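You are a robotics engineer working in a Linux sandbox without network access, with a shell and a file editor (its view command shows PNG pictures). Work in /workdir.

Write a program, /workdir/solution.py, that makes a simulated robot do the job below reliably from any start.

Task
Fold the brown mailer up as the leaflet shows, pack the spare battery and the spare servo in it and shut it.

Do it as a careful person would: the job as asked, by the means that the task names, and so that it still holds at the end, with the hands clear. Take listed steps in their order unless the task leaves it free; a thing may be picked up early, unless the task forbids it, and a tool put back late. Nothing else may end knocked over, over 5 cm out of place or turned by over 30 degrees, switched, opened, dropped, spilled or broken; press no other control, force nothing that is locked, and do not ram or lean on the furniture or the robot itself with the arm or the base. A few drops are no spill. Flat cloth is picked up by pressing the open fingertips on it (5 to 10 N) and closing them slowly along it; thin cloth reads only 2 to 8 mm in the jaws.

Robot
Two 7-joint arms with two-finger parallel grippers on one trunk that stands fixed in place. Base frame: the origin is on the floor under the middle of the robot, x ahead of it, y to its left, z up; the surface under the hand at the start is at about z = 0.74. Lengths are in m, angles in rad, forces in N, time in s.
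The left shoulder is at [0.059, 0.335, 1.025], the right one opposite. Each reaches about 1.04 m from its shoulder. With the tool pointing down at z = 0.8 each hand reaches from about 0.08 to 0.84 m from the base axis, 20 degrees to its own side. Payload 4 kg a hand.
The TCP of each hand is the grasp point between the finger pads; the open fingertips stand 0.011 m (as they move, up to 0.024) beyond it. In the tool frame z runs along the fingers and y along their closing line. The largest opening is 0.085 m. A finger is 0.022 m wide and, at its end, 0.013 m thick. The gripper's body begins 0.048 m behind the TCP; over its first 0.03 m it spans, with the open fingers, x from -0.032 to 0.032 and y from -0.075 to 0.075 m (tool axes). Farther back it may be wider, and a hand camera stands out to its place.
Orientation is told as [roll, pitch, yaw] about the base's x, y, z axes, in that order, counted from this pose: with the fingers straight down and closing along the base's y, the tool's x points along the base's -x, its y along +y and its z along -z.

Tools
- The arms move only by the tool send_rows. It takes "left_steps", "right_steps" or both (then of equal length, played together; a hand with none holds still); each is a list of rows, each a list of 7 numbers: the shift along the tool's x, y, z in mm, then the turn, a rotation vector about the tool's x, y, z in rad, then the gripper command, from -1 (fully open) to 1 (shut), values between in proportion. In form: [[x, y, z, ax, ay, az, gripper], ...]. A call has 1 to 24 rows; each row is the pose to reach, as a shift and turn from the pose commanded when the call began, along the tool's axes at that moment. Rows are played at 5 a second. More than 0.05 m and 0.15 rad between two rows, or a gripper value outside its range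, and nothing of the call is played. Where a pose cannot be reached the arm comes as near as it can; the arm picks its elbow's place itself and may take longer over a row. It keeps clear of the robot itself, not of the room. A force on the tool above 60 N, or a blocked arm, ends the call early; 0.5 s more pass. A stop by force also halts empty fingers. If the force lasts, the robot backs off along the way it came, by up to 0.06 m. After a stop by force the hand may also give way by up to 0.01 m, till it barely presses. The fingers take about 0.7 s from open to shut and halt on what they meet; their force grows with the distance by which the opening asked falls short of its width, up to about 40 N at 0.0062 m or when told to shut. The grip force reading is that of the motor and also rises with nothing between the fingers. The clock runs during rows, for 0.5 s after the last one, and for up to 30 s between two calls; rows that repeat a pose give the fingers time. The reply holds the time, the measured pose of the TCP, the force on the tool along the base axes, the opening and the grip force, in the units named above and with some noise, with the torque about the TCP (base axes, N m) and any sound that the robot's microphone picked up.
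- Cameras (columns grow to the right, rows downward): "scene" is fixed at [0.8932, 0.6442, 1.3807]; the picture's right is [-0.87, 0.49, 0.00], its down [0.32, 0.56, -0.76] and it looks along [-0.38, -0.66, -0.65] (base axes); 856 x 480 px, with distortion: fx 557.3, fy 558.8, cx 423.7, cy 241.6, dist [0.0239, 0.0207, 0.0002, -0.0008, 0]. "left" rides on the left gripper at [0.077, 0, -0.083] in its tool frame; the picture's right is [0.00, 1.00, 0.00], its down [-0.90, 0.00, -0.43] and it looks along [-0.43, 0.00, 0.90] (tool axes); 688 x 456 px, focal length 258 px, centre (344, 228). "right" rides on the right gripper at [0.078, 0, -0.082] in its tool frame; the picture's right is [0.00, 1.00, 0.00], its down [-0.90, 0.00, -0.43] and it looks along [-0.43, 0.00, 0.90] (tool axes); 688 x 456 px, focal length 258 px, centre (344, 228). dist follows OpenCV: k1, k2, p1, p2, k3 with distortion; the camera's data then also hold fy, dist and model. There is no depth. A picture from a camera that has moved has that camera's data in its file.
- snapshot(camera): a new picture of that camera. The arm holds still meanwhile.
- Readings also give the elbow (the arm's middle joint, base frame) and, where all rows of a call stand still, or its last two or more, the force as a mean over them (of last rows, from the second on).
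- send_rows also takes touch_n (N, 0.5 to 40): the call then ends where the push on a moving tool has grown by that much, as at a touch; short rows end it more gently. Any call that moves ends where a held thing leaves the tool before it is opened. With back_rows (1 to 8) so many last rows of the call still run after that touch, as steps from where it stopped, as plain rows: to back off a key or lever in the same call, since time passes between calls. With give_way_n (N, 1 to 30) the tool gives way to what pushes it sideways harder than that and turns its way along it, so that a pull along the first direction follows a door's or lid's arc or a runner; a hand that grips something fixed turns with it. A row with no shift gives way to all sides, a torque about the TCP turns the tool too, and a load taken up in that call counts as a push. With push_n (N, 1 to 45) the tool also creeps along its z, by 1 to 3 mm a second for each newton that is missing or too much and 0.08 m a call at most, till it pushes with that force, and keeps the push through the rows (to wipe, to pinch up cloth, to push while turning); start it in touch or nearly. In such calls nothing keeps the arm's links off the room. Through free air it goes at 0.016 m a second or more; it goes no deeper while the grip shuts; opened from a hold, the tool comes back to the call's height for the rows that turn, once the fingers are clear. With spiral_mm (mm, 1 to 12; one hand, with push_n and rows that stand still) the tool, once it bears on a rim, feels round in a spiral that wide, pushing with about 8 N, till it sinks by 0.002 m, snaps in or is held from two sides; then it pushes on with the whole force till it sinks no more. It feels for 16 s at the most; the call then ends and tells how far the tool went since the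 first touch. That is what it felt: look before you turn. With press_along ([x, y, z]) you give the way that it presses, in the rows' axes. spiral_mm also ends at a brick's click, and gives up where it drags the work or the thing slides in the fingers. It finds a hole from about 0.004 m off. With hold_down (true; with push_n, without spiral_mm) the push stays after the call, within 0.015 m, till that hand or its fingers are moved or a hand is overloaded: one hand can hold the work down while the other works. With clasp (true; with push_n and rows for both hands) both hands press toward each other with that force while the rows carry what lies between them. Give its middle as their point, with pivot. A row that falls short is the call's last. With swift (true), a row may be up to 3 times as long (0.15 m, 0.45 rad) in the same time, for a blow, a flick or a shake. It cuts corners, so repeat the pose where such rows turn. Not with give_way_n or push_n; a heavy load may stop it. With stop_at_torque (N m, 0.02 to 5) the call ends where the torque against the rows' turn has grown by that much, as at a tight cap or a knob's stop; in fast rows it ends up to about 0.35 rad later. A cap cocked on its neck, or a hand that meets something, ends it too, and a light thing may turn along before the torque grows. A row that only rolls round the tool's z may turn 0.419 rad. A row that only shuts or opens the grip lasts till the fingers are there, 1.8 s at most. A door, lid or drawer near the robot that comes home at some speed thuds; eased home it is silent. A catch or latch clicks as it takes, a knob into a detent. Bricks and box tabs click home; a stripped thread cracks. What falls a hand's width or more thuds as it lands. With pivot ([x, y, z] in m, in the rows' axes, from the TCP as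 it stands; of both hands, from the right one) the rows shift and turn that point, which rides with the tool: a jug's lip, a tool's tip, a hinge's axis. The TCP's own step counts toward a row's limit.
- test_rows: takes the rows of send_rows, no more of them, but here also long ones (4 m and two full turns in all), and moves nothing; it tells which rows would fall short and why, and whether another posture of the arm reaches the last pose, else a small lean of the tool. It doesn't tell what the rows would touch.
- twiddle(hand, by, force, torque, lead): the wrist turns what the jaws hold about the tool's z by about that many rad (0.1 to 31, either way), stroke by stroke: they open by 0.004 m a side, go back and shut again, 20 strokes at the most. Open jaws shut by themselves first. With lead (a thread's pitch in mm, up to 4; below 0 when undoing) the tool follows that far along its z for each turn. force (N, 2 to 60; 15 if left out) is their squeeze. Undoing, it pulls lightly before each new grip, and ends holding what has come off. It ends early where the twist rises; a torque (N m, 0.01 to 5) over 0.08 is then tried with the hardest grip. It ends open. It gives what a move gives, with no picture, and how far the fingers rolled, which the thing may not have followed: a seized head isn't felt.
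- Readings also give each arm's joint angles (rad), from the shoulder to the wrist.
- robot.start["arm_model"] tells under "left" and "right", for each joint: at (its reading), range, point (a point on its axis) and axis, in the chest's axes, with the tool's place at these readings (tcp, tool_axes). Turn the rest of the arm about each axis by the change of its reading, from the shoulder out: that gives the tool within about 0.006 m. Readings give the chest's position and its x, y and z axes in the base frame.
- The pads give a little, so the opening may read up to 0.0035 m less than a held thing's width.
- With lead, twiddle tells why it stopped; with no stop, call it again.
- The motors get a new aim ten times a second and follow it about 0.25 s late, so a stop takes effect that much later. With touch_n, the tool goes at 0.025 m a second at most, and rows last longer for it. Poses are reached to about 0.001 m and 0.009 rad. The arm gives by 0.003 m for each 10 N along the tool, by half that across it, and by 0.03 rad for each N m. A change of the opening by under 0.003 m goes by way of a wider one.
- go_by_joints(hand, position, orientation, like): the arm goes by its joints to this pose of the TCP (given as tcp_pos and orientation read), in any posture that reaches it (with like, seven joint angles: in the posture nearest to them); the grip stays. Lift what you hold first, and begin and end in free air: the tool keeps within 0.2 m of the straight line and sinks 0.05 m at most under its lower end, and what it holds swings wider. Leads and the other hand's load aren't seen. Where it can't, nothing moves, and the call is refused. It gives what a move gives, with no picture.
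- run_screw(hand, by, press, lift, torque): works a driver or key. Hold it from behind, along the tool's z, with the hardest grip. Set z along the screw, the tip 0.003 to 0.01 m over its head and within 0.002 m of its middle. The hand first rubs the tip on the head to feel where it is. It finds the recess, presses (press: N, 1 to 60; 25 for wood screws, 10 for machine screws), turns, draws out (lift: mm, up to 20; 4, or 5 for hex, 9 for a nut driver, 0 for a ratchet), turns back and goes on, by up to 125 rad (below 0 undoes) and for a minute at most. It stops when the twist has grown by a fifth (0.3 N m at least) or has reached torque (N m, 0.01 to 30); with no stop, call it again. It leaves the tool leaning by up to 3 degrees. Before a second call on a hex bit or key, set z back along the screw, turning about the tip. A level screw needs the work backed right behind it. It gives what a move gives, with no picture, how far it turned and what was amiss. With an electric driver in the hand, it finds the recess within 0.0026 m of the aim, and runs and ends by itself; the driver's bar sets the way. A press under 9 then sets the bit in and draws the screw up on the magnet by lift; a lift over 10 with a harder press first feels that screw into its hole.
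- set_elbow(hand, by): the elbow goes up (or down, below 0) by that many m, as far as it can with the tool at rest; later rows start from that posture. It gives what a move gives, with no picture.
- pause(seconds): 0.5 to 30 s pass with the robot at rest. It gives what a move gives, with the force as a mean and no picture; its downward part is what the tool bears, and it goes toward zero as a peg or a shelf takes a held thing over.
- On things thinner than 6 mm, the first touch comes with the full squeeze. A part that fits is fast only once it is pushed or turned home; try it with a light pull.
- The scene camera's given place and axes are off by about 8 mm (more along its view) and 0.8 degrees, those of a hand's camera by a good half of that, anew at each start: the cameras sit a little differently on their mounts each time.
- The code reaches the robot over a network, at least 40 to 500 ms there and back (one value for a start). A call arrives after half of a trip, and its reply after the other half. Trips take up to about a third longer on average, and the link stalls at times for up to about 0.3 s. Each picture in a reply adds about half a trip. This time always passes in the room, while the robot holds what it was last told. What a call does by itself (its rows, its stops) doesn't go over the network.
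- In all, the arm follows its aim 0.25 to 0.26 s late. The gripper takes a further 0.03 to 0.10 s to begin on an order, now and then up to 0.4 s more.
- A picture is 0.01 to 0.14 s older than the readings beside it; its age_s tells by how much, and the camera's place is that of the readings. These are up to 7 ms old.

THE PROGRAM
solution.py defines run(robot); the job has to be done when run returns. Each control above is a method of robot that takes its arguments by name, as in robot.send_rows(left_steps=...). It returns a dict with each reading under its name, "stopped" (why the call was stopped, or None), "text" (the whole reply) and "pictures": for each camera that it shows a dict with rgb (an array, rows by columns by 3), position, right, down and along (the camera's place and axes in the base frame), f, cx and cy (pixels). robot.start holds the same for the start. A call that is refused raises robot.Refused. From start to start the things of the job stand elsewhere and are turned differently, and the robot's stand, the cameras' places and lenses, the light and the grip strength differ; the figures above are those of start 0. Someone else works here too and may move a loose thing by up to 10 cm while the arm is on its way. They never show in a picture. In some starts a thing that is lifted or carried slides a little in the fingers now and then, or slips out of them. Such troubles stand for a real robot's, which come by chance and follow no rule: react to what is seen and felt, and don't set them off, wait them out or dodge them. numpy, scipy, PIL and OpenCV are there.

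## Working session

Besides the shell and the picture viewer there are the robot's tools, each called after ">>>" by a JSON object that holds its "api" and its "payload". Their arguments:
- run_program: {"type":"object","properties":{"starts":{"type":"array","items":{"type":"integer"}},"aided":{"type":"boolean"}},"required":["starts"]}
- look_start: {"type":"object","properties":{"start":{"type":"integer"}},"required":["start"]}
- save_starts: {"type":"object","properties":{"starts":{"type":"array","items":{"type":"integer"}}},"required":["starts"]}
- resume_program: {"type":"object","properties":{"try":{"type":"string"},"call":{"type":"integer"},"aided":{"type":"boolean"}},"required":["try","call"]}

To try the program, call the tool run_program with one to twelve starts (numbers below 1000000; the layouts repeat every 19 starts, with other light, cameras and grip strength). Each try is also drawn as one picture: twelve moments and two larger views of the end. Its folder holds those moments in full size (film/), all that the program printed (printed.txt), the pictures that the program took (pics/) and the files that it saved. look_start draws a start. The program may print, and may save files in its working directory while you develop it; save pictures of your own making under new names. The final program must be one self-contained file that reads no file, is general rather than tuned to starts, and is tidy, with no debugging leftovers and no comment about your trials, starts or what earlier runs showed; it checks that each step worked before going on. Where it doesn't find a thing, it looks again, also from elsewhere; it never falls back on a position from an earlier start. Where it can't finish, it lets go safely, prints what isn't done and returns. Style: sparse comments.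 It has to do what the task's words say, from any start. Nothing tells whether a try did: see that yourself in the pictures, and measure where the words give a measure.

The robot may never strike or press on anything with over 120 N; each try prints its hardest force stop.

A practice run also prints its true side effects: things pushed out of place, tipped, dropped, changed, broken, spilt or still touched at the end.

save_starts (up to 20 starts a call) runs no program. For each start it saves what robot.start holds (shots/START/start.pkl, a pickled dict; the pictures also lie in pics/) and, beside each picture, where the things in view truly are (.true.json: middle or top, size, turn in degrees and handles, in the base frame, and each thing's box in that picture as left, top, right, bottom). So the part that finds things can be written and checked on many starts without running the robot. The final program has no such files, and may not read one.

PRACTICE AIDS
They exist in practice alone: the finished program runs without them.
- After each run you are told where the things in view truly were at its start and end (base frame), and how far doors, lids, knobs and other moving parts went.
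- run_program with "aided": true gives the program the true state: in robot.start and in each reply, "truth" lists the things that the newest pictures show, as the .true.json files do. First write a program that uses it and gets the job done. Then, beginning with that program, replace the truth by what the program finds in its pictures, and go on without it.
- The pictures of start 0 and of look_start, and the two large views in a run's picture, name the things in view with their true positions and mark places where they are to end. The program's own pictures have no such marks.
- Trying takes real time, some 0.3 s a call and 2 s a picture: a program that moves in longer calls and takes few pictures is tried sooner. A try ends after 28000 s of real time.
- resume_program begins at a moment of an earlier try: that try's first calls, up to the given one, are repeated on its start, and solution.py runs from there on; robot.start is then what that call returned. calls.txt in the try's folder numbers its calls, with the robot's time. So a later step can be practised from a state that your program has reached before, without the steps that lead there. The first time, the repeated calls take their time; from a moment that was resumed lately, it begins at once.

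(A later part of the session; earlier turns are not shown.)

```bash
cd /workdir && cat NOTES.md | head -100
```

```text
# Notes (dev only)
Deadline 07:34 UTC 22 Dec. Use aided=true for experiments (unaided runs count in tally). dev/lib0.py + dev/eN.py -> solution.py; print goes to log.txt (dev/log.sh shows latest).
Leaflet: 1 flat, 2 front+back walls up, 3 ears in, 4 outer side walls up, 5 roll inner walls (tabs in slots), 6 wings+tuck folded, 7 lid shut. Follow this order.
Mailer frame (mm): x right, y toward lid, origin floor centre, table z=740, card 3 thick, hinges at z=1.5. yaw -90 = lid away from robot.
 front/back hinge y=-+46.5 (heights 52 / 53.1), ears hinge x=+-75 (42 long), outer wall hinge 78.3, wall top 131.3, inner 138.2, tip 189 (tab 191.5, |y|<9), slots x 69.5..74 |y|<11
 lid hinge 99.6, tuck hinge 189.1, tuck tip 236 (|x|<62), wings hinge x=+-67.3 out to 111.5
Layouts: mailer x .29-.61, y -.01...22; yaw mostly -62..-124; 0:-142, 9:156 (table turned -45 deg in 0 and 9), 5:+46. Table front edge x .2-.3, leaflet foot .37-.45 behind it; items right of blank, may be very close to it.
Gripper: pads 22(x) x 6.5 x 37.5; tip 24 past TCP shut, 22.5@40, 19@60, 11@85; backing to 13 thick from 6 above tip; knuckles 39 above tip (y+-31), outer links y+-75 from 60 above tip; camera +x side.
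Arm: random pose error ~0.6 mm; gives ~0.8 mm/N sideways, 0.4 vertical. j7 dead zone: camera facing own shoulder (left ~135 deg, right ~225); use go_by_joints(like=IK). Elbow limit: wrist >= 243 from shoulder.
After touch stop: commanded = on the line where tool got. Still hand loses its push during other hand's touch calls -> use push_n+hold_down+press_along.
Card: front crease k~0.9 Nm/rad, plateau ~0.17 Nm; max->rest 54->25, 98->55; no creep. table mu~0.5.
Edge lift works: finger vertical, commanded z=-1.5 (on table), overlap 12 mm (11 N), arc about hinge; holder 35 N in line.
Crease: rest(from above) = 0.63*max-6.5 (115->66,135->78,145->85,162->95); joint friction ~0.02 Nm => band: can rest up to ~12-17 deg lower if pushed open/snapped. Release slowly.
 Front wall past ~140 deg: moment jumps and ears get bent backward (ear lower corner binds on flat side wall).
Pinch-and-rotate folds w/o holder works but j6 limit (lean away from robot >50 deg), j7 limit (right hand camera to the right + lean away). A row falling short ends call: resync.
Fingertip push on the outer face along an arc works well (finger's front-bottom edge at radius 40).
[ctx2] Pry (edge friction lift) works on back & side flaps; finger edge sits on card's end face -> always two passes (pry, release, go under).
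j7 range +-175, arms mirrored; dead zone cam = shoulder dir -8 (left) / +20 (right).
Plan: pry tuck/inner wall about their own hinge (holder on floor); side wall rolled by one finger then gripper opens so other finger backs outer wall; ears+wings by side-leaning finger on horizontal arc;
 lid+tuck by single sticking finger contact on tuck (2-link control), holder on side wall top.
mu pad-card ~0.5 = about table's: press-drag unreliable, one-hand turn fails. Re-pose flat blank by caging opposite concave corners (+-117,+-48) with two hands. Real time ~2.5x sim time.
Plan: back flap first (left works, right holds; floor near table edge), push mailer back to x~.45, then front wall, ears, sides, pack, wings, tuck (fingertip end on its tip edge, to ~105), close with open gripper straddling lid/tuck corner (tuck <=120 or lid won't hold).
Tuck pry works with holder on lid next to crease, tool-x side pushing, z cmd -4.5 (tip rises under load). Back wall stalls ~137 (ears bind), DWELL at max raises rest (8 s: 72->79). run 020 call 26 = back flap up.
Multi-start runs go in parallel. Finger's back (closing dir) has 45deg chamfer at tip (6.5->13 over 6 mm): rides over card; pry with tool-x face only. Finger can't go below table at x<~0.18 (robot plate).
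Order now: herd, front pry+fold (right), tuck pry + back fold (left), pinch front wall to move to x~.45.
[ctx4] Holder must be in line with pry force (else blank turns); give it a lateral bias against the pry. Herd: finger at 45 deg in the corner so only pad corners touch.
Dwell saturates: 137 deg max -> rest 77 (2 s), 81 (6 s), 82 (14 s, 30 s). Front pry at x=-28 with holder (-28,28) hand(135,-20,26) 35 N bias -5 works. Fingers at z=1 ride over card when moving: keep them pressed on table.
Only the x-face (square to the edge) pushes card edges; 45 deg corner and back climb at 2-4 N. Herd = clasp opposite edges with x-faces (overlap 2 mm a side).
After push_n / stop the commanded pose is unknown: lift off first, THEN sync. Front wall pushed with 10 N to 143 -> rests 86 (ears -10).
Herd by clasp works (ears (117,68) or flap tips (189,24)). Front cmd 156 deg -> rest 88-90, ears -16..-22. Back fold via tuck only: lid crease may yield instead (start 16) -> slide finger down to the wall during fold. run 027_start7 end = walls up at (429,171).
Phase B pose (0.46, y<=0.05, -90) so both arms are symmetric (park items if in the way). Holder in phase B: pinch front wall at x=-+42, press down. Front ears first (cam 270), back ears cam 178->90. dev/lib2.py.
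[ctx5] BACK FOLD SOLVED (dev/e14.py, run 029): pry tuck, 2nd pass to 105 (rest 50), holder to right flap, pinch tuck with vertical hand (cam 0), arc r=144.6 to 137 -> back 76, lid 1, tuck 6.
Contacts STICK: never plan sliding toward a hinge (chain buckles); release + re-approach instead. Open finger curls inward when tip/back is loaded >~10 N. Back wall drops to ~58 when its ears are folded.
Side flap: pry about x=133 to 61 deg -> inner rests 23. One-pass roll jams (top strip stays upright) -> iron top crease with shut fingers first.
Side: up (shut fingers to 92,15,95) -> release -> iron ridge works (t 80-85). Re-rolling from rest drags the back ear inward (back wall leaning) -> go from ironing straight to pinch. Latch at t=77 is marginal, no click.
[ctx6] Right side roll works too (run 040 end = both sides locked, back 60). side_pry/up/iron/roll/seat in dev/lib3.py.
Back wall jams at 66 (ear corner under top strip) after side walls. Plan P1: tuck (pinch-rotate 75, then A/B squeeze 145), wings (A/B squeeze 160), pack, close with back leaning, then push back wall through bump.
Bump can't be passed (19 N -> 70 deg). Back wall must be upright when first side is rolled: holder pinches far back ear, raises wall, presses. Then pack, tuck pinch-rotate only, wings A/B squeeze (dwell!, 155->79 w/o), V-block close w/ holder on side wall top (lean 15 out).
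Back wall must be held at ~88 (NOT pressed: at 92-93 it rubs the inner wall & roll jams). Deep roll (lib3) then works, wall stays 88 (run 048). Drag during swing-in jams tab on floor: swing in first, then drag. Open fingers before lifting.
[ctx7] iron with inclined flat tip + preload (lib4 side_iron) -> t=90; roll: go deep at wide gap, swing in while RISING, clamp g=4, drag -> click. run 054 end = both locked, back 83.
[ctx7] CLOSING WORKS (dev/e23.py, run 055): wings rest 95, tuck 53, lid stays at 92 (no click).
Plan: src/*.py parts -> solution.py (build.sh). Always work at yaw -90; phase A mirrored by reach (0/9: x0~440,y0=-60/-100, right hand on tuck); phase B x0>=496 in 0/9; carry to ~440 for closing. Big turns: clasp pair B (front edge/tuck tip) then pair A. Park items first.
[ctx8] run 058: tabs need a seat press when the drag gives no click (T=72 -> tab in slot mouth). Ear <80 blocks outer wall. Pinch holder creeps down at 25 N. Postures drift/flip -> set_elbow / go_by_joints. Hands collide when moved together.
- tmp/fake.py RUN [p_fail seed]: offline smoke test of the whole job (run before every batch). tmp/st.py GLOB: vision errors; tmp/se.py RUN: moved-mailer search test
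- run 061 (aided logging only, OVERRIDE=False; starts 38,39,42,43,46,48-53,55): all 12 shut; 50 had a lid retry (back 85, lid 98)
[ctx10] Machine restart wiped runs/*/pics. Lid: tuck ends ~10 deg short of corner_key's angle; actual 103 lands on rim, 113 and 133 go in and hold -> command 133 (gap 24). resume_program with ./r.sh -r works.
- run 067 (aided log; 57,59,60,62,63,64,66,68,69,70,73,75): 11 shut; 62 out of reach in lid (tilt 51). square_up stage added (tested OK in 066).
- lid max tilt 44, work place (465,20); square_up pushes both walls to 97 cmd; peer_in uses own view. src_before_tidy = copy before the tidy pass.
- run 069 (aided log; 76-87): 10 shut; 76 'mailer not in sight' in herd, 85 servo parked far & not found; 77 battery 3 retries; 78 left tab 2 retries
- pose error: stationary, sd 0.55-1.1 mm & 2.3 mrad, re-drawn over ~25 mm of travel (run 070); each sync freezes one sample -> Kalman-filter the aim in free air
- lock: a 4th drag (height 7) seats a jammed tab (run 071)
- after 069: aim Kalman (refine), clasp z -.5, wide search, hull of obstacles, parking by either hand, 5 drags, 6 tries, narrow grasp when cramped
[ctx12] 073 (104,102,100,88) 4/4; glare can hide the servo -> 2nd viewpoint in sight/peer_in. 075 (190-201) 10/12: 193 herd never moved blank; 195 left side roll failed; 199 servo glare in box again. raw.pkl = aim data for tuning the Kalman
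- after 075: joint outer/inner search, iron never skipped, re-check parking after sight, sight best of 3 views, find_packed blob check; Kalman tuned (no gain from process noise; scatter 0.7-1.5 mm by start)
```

```bash
cd /workdir && cat src/a_geometry.py src/b_arms.py src/c_blank.py
```

```text
"""Folds the brown mailer, packs the battery and the servo in it and shuts it.

Lengths are in mm and angles in degrees. The mailer's frame has its origin under the middle
of its floor, x to the right and y toward the lid. A side is +1 for right and -1 for left,
for the hands as for the flaps. A pose is (TCP position, tool axes, finger gap).
"""
import collections
import itertools
import re

import cv2
import numpy as np
from scipy.spatial.transform import Rotation

X, Y, Z = np.eye(3)
RIGHT, LEFT = SIDES = 1, -1
NAME = {RIGHT: 'right', LEFT: 'left'}
DOWN = np.diag([-1., 1., -1.])
TIP = np.array([(i * x, j * y, z) for x, y, z in ((11, 6.5, 0), (7.5, 13, -6)) for i in SIDES for j in SIDES])


class Failed(Exception):
    pass


def check(condition, trouble):
    if not condition:
        raise Failed(trouble)


def V(*a):
    return np.array(a, float)


def cosd(a):
    return np.cos(np.radians(a))


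def sind(a):
    return np.sin(np.radians(a))


def wrap(a):
    return (a + 180) % 360 - 180


def norm(v):
    return float(np.linalg.norm(v))


def lengths(vectors):
    return np.linalg.norm(vectors, axis=-1)


def unit(v):
    return np.asarray(v, float) / norm(v)


def bearing(v):
    return np.degrees(np.arctan2(v[1], v[0]))


def rotvec(v):
    return cv2.Rodrigues(np.asarray(v, float))[0]


def rot(axis, a):
    return rotvec(unit(axis) * np.radians(a))


def turn_of(R):
    return Rotation.from_matrix(R).as_rotvec()


def sweep(a, b, step):
    return list(np.linspace(a, b, int(np.ceil(abs(b - a) / step)) + 1))


def keyed(keys, step):
    """Keyframes filled in so that their first three numbers change by small steps."""
    keys = np.array(keys, float)
    out = [keys[0]]
    for a, b in zip(keys, keys[1:]):
        n = int(max(1, np.ceil(np.abs(b - a)[:3].sum() / step)))
        out += [a + (b - a) * k / n for k in range(1, n + 1)]
    return out


class Frame:
    """A place on the table and a turn about the upright."""

    def __init__(self, x, y, yaw, z):
        self.origin, self.yaw, self.R = V(x, y, z), yaw, rot(Z, yaw)

    def to_base(self, p):
        return self.origin + np.asarray(p, float) @ self.R.T

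    def from_base(self, p):
        return (p - self.origin) @ self.R

    def pose(self, pose):
        return self.to_base(pose[0]), self.R @ pose[1], pose[2]

    def moved(self, dx, dy, dyaw=0, dz=0):
        return Frame(self.origin[0] + dx, self.origin[1] + dy, self.yaw + dyaw, self.origin[2] + dz)

    def apart(self, other):
        """How far a point 120 mm from the middle may be from its place in the other frame."""
        return norm(self.origin - other.origin) + 2.1 * abs(wrap(self.yaw - other.yaw))


def hand(heading, lean_x=0, lean_y=0, side=RIGHT):
    """Tool axes with the camera's side at this heading and the wrist leaning toward +x, +y; mirrored for LEFT."""
    if side == LEFT:
        heading, lean_x = 180 - heading, -lean_x
    return rotvec(np.radians([-lean_y, lean_x, 0])) @ rot(Z, heading - 180) @ DOWN


def heading_and_lean(R):
    axis = np.cross(Z, -R[:, 2])
    lean = axis * np.arctan2(norm(axis), -R[2, 2]) / max(norm(axis), 1e-9)
    return bearing(rotvec(-lean) @ R[:, 0]), lean


def tip_length(gap):
    return float(np.interp(gap, [0, 10, 20, 40, 60, 85], [24, 24.3, 24.1, 22.5, 19, 11]))


def put(tip, R, gap=0, at=(0, 0)):
    """The pose that brings the point `at` of the fingertips' plane to `tip`."""
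    return np.array(tip, float) - R @ V(at[0], at[1], tip_length(gap)), R, gap


def shifted(pose, *by):
    return pose[0] + V(*by), pose[1], pose[2]


def withdrawn(pose, by):
    return shifted(pose, *-by * pose[1][:, 2])


def opened(pose, gap):
    return pose[0], pose[1], gap


def hand_boxes(gap):
    """The hand's bulk: the corners of boxes in tool axes."""
    t, g = tip_length(gap), gap / 2
    finger = [(11, g, g + 6.5, t - 37.5, t), (7.5, g + 6.5, g + 13, t - 39, t - 6),
              (13.5, g + 1, g + 31, t - 58, t - 39), (19.5, max(2, g - 12), g + 16, -60, t - 45),
              (19.5, 42, 75, -98, -36)]
    boxes = [((-x, s * y0, z0), (x, s * y1, z1)) for s in SIDES for x, y0, y1, z0, z1 in finger]
    boxes += [((-32, -42, -100), (32, 42, -48)), ((-44, -44, -330), (44, 44, -100)),
              ((36, -15, -128), (101, 15, -82)), ((36, -46, -195), (88, 46, -150))]
    return np.array([list(itertools.product(*zip(*box))) for box in boxes], float)


def hand_points(pose):
    p, R, gap = pose
    boxes, shares = hand_boxes(gap), np.array(list(itertools.product(np.linspace(0, 1, 4), repeat=3)))
    return (boxes[:, :1] + shares * (boxes[:, -1:] - boxes[:, :1])).reshape(-1, 3) @ R.T + p


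def clearance(pose, points):
    """How far the points keep from the hand; below 0 if some are inside it."""
    boxes, local = hand_boxes(pose[2]), ((points - pose[0]) @ pose[1])[:, None]
    return np.maximum(boxes.min(1) - local, local - boxes.max(1)).max(2).min(initial=100)


class Arms:
    """Moves the hands through poses given in the base frame."""
    WRIST = 311
    EASY_POSTURE = [-.2, .4, -.5, 1.4, .2, 1.4, -.3]
    SCATTER = np.diag([.8, .8, .8, .0025, .0025, .0025]) ** 2

    def __init__(self, robot):
        self.robot, self.reply, self.heard = robot, robot.start, ''
        chest, models = V(*robot.start['chest position']), robot.start['arm_model']
        self.shoulder = {s: (chest + models[NAME[s]]['point'][1]) * 1000 for s in SIDES}
        self.aim = {s: self.pose(s) for s in SIDES}
        self.aim_error = {s: (self.aim[s][0], self.SCATTER) for s in SIDES}

    def call(self, tool, **arguments):
        reply = getattr(self.robot, tool)(**arguments)
        self.heard += ''.join(re.findall(r'^heard.*', reply['text'], re.M))
        if tool != 'snapshot':
            self.reply = reply
        return reply

    def read(self, s, what):
        return np.array(self.reply[NAME[s] + '_' + what], float)

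    def force(self, s):
        return self.read(s, 'ft_force')

    def gap(self, s):
        return float(self.read(s, 'finger_gap')) * 1000

    def pose(self, s):
        R = Rotation.from_euler('xyz', self.read(s, 'orientation')).as_matrix() @ DOWN
        return self.read(s, 'tcp_pos') * 1000, R, min(85, self.gap(s))

    def tip(self, s):
        p, R, gap = self.pose(s)
        return p + R[:, 2] * tip_length(gap)

    def scatter(self, s):
        return self.SCATTER * max(1, norm(self.force(s)) - 1) ** 2

    def sync(self, s):
        self.aim[s] = opened(self.pose(s), self.aim[s][2])
        self.aim_error[s] = self.aim[s][0], self.scatter(s)

    def refine(self, s):
        """Averages a reading in free air into the aim, as each pose is reached with an error of its own."""
        (p, R, gap), (true_p, true_R, _), (last, error) = self.aim[s], self.pose(s), self.aim_error[s]
        if norm(true_p - p) > 7:
            self.sync(s)
        elif norm(p - last) > 25:
            lever = np.eye(6)
            lever[:3, 3:] = np.cross(np.eye(3), p - last).T
            error = lever @ error @ lever.T
            gain = error @ np.linalg.inv(error + self.scatter(s))
            step = gain @ np.r_[true_p - p, turn_of(true_R @ R.T)]
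            self.aim[s], self.aim_error[s] = (p + step[:3], rotvec(step[3:]) @ R, gap), (p, error - gain @ error)

    def wait(self, seconds):
        self.call('pause', seconds=seconds)

    def to_wrist(self, s, p, R):
        return p - self.WRIST * R[:, 2] - self.shoulder[s]

    def stretch(self, s, p, R=DOWN):
        return lengths(self.to_wrist(s, p, R))

    def twist(self, s, pose):
        """The hand's heading, counted from the way that its arm points: about the angle of its last joint."""
        return wrap(s * (heading_and_lean(pose[1])[0] - bearing(self.to_wrist(s, *pose[:2]))) - 20) + 20

    def rest(self, s):
        return V(430, -s * 270, 1050), hand(0), 85

    def flipped(self, s):
        return abs(self.read(s, 'joint angles')[[0, 2, 4]]).max() > 2.1

    def unwind(self, s):
        """Rises and goes to the rest pose by the joints, in a posture that is far from their ends."""
        p, R, _ = self.rest(s)
        self.play({s: [shifted(self.aim[s], 0, 0, max(0, p[2] - 30 - self.aim[s][0][2]))]}, 40)
        orientation = Rotation.from_matrix(R @ DOWN).as_euler('xyz').tolist()
        self.call('go_by_joints', hand=NAME[s], position=(p / 1000).tolist(), orientation=orientation,
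                  like=self.EASY_POSTURE)
        self.sync(s)

    def raise_elbow(self, s):
        """Brings back an elbow that has drifted far to either side."""
        axis = unit(self.to_wrist(s, *self.aim[s][:2]))
        up, arm = unit(Z - axis * axis[2]), self.read(s, 'elbow') * 1000 - self.shoulder[s]
        high, out = arm @ up, arm @ np.cross(axis, up) * s
        swivel = bearing((high, out))
        if not -25 < swivel < 50:
            by = (np.hypot(out, high) * cosd(np.clip(swivel, 0, 25)) - high) * up[2]
            self.call('set_elbow', hand=NAME[s], by=float(by) / 1000)

    def fill(self, paths, step):
        """Rows for the hands in step with each other; a shorter path waits at its end."""
        rows, last = {s: [] for s in paths}, {s: self.aim[s] for s in paths}
        for i in range(max(map(len, paths.values()))):
            goal = {s: path[min(i, len(path) - 1)] for s, path in paths.items()}
            turn = {s: turn_of(last[s][1].T @ goal[s][1]) for s in paths}
            n = int(max(max(norm(goal[s][0] - last[s][0]) / step, norm(turn[s]) / .14) for s in paths)) + 1
            for s, k in itertools.product(paths, np.arange(1, n + 1) / n):
                (p0, R0, g0), (p1, _, g1) = last[s], goal[s]
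                rows[s].append((p0 + (p1 - p0) * k, R0 @ rotvec(turn[s] * k), g0 + (g1 - g0) * k))
            last = goal
        return rows

    def row(self, s, pose):
        (p0, R0, _), (p, R, gap) = self.aim[s], pose
        return V(*R0.T @ (p - p0), *turn_of(R0.T @ R), np.clip(1 - gap / 42.5, -1, 1)).tolist()

    def play(self, paths, step=25, **options):
        """Runs the hands through their poses; returns why it ended early, if it did."""
        rows = self.fill(paths, step)
        while any(rows.values()):
            batch = {s: path[:24] for s, path in rows.items()}
            steps = {NAME[s] + '_steps': [self.row(s, pose) for pose in path] for s, path in batch.items()}
            self.call('send_rows', **steps, **options)
            text, stopped = self.reply['text'], self.reply['stopped']
            self.aim.update({s: path[-1] for s, path in batch.items()})
            stopped = stopped or next((why for why in ('out of reach', 'as much as was asked') if why in text), None)
            if stopped or 'push_n' in options:
                for s in rows:
                    self.sync(s)
            if stopped and ('held thing left' not in stopped or options):
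                return stopped
            if stopped:
                done = max(1, int(re.search(r'row (\d+)', stopped).group(1)) - 1)
                rest = {s: path[done:] or path[-1:] for s, path in rows.items()}
                rows = self.fill(rest, 48)
            else:
                rows = {s: path[24:] for s, path in rows.items()}
        return None

    def glide(self, s, goal, top):
        """Up to `top`, across while turning the way that the last joint allows, and down to the goal."""
        (p0, R0, g0), (p1, R1, g1) = self.aim[s], goal
        (a0, lean0), (a1, lean1) = heading_and_lean(R0), heading_and_lean(R1)
        twist, q = self.twist(s, self.aim[s]), np.degrees(self.read(s, 'joint angles'))
        if abs(q[4]) < 90:
            twist += 360 * round((q[6] + q[4] * cosd(q[5]) - twist) / 360)
        turn = wrap(a1 - a0) + 360 * round((s * (self.twist(s, goal) - twist) - wrap(a1 - a0)) / 360)
        lowest, highest = max(top, min(p0[2], p1[2])), max(top, p0[2], p1[2])
        n = int(max(norm((p1 - p0)[:2]) / 42, (abs(np.radians(turn)) + norm(lean1 - lean0)) / .135)) + 1
        across = []
        for k in np.linspace(0, 1, n + 1):
            p = V(*(p0 + (p1 - p0) * k)[:2], highest)
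            R = rotvec(lean0 + (lean1 - lean0) * k) @ hand(a0 + turn * k)
            while self.stretch(s, p, R) > 700 and p[2] > lowest + 5:
                p[2] -= 5
            across.append((p, R, g0 + (g1 - g0) * k))
        return ([(V(*p0[:2], z), R0, g0) for z in sweep(p0[2], across[0][0][2], 42)[1:]] + across[1:]
                + [(V(*p1[:2], z), R1, g1) for z in sweep(across[-1][0][2], p1[2], 35)[1:]])

    def room(self, plan):
        """How near the hands come to each other, up to a safe distance, if these paths are played in turn."""
        poses, least = dict(self.aim), 40
        for paths in plan:
            for k in range(max(map(len, paths.values()))):
                poses.update({s: path[min(k, len(path) - 1)] for s, path in paths.items()})
                least = min(least, clearance(poses[RIGHT], hand_points(poses[LEFT])))
        return least

    def reach(self, goals, top=0, again=True):
        """Moves through free air: both hands at once, or one after the other if that keeps them farther apart."""
        paths = {s: self.glide(s, goal, top) for s, goal in goals.items()}
        plans = [[paths]] + [[{s: paths[s]}, {-s: paths[-s]}] for s in paths if -s in paths]
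        for paths in max(plans, key=self.room):
            stopped = self.play(paths, 48)
            if stopped == 'out of reach' and again:
                for s in [s for s in paths if f'{NAME[s]} hand out of reach' in self.reply['text']]:
                    self.unwind(s)
                return self.reach(goals, top, False)
            check(not stopped, f'a hand did not get to its place ({stopped})')
        for s in goals:
            self.refine(s)
            self.raise_elbow(s)

    def bear(self, s, force, shift=None):
        """Pushes straight down and keeps that push while the other hand works."""
        path = [self.aim[s]] * 8 if shift is None else [shifted(self.aim[s], *shift * k) for k in (.5, 1, 1, 1)]
        self.play({s: path}, push_n=force, hold_down=True, press_along=(-Z @ self.aim[s][1]).tolist())

    def lift(self, *sides, by=60, gap=None):
        """Takes the load off, opens if asked to, and rises."""
        paths = {}
        for s in sides:
            load = self.force(s) * (norm(self.force(s)) > 3)
            free = shifted(self.aim[s], *load * V(.8, .8, .4))
            paths[s] = [shifted(self.aim[s], *load * V(.4, .4, .2)), free, free]
            if gap is not None:
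                free = opened(free, gap)
                paths[s] += [free, free]
            paths[s] += [shifted(free, 0, 0, z) for z in (4, 12, by)]
        self.play(paths)
        for s in sides:
            self.refine(s)


def arc(x, y, radius, a, b):
    return [(x + radius * cosd(k), y + radius * sind(k)) for k in np.linspace(a, b, 5)]


def turned(rotations, vectors):
    return np.einsum('nij,nj->ni', rotations, vectors)


def cut_panels():
    """name: (parent, point on the crease, its direction, outline) in the flat blank."""
    def both(half):
        return half + [(-x, y) for x, y in half[::-1]]

    panels = {'floor': (None, (0, 0), (1, 0), both([(78.3, -46.5), (78.3, 46.5)])),
              'front': ('floor', (0, -46.5), (-1, 0), both(arc(0, -98.5, 10, 90, 0) + [(75, -98.5), (75, -46.5)])),
              'back': ('floor', (0, 46.5), (1, 0), both([(75, 46.5), (75, 99.6)])),
              'lid': ('back', (0, 99.6), (1, 0), both([(67.3, 99.6), (67.3, 189.1)])),
              'tuck': ('lid', (0, 189.1), (1, 0), both([(62, 189.1)] + arc(40, 213.5, 22, 0, 90)))}
    ear = [(75, 49), (113, 49), (117, 53), (117, 81.5), (92, 96.5), (75, 97.5)]
    paired = {'front ear': ('front', 75, [(x, -y) for x, y in ear[::-1]]),
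              'back ear': ('back', 75, ear),
              'outer': ('floor', 78.3, [(78.3, -48), (131.3, -48), (131.3, 48), (78.3, 48)]),
              'top': ('outer', 131.3, [(131.3, -44), (138.2, -44), (138.2, 44), (131.3, 44)]),
              'inner': ('top', 138.2, [(138.2, -44), (189, -41), (189, -9), (191.5, -8), (191.5, 8), (189, 9),
                                       (189, 41), (138.2, 44)]),
              'wing': ('lid', 67.3, [(67.3, 102), (76, 104), (85, 109), (94, 117), (102, 127), (111.3, 143),
                                     (111.3, 167), (67.3, 182)])}
    for s, (name, (parent, x, outline)) in itertools.product(SIDES, paired.items()):
        panels[name, s] = ((parent, s) if parent in paired else parent, (s * x, 0), (0, -s),
                           [(s * a, b) for a, b in outline[::s]])
    return panels


class Blank:
    """The card as panels 3 mm thick, hinged at half their thickness."""
    PANELS = cut_panels()
    NAMES = list(PANELS)

    def __init__(self):
        self.label = np.full((1000, 1000), -1, 'i2')
        self.moves = np.eye(len(self.NAMES), dtype=bool)
        self.parent, rim = [], []
        for k, (parent, _, _, outline) in enumerate(self.PANELS.values()):
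            self.parent.append(self.NAMES.index(parent) if parent else 0)
            self.moves[k] |= self.moves[self.parent[k]]
            corners = np.array(outline)
            cv2.fillPoly(self.label, [np.round(corners * 2 + 500).astype('i4')], k)
            for a, b in zip(corners, np.roll(corners, -1, 0)):
                n = int(norm(b - a) / 5 + .3)
                rim += [(*(a + (b - a) * (i + .5) / n), 1.5, *unit(b - a), 0, k) for i in range(n)]
        rim = np.array(rim)
        self.points, self.along, self.owner = rim[:, :3], rim[:, 3:6], rim[:, 6].astype(int)
        self.outward = np.cross(self.along, Z)
        self.pivots = np.array([(*p[1], 1.5) for p in self.PANELS.values()])
        self.axes = np.array([(*p[2], 0.) for p in self.PANELS.values()])

    def fold(self, angles):
        """Each panel's rotation and shift from its place in the flat blank."""
        R, t = [np.eye(3)], [np.zeros(3)]
        for k, name in enumerate(self.NAMES[1:], 1):
            up = self.parent[k]
            R.append(R[up] @ rotvec(self.axes[k] * np.radians(angles.get(name, 0))))
            t.append(R[up] @ self.pivots[k] + t[up] - R[k] @ self.pivots[k])
        return np.array(R), np.array(t)

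    def beyond(self, creases):
        """Which panels turn with any of these creases."""
        return self.moves[:, [self.NAMES.index(name) for name in creases]].any(1)

    def first_hit(self, R, t, eye, points):
        """Where the rays from the eye through the points meet card, as a share of the way to the points."""
        e = np.einsum('kj,kji->ki', eye - t, R)[:, None]
        d = (points - eye) @ R
        share = (1.5 - e[..., 2]) / np.where(abs(d[..., 2]) < 1e-6, 1e-6, d[..., 2])
        spots = e[..., :2] + share[..., None] * d[..., :2]
        u, v = np.clip(spots * 2 + 500.5, 0, 999).astype(int).transpose(2, 0, 1)
        hit = (self.label[v, u] == np.arange(len(R))[:, None]) & (share > 0)
        return np.where(hit, share, np.inf).min(0)

    def edges(self, angles, eye, panels=None):
        """Panel edges in sight of the eye: points, outward directions, panels and whether no card is behind."""
        R, t = self.fold(angles)
        pick = slice(None) if panels is None else panels[self.owner]
        owner = self.owner[pick]
        middle, along, outward = (turned(R[owner], v[pick]) for v in (self.points, self.along, self.outward))
        middle, normal = middle + t[owner], R[owner][:, :, 2]
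        ray = middle - eye
        distance = lengths(ray)
        across = np.cross(ray, along)
        length = lengths(across)
        across *= (np.sign((across * outward).sum(1)) / (length + 1e-9))[:, None]
        near, outer = -np.sign((ray * normal).sum(1)), np.sign((across * normal).sum(1))
        points = middle + normal * (.75 * (near + outer))[:, None]
        seen = (self.first_hit(R, t, eye, points) > 1 - 4 / distance) & (length > .3 * distance)
        beside = [points + across * (1.5 + distance * k)[:, None] for k in (.008, .02)]
        beyond = np.min([self.first_hit(R, t, eye, spots) for spots in beside], 0)
        seen &= beyond > 1 + 4 / distance
        return points[seen], across[seen], owner[seen], np.isinf(beyond[seen])

    def levers(self, angles, points, owner, creases):
        """How the points move for a degree at each of these creases."""
        R, t = self.fold(angles)
        return [np.radians(np.cross(R[k] @ self.axes[k], points - R[k] @ self.pivots[k] - t[k]))
                * self.moves[owner, k][:, None] for k in creases]

    def filling(self, angles, step=4):
        """Points all over the card."""
        R, t = self.fold(angles)
        v, u = np.array(np.nonzero(self.label[::2 * step, ::2 * step] >= 0)) * 2 * step
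        owner, points = self.label[v, u], np.c_[u / 2 - 250, v / 2 - 250, np.full(len(u), 1.5)]
        return turned(R[owner], points) + t[owner]


BLANK = Blank()
```

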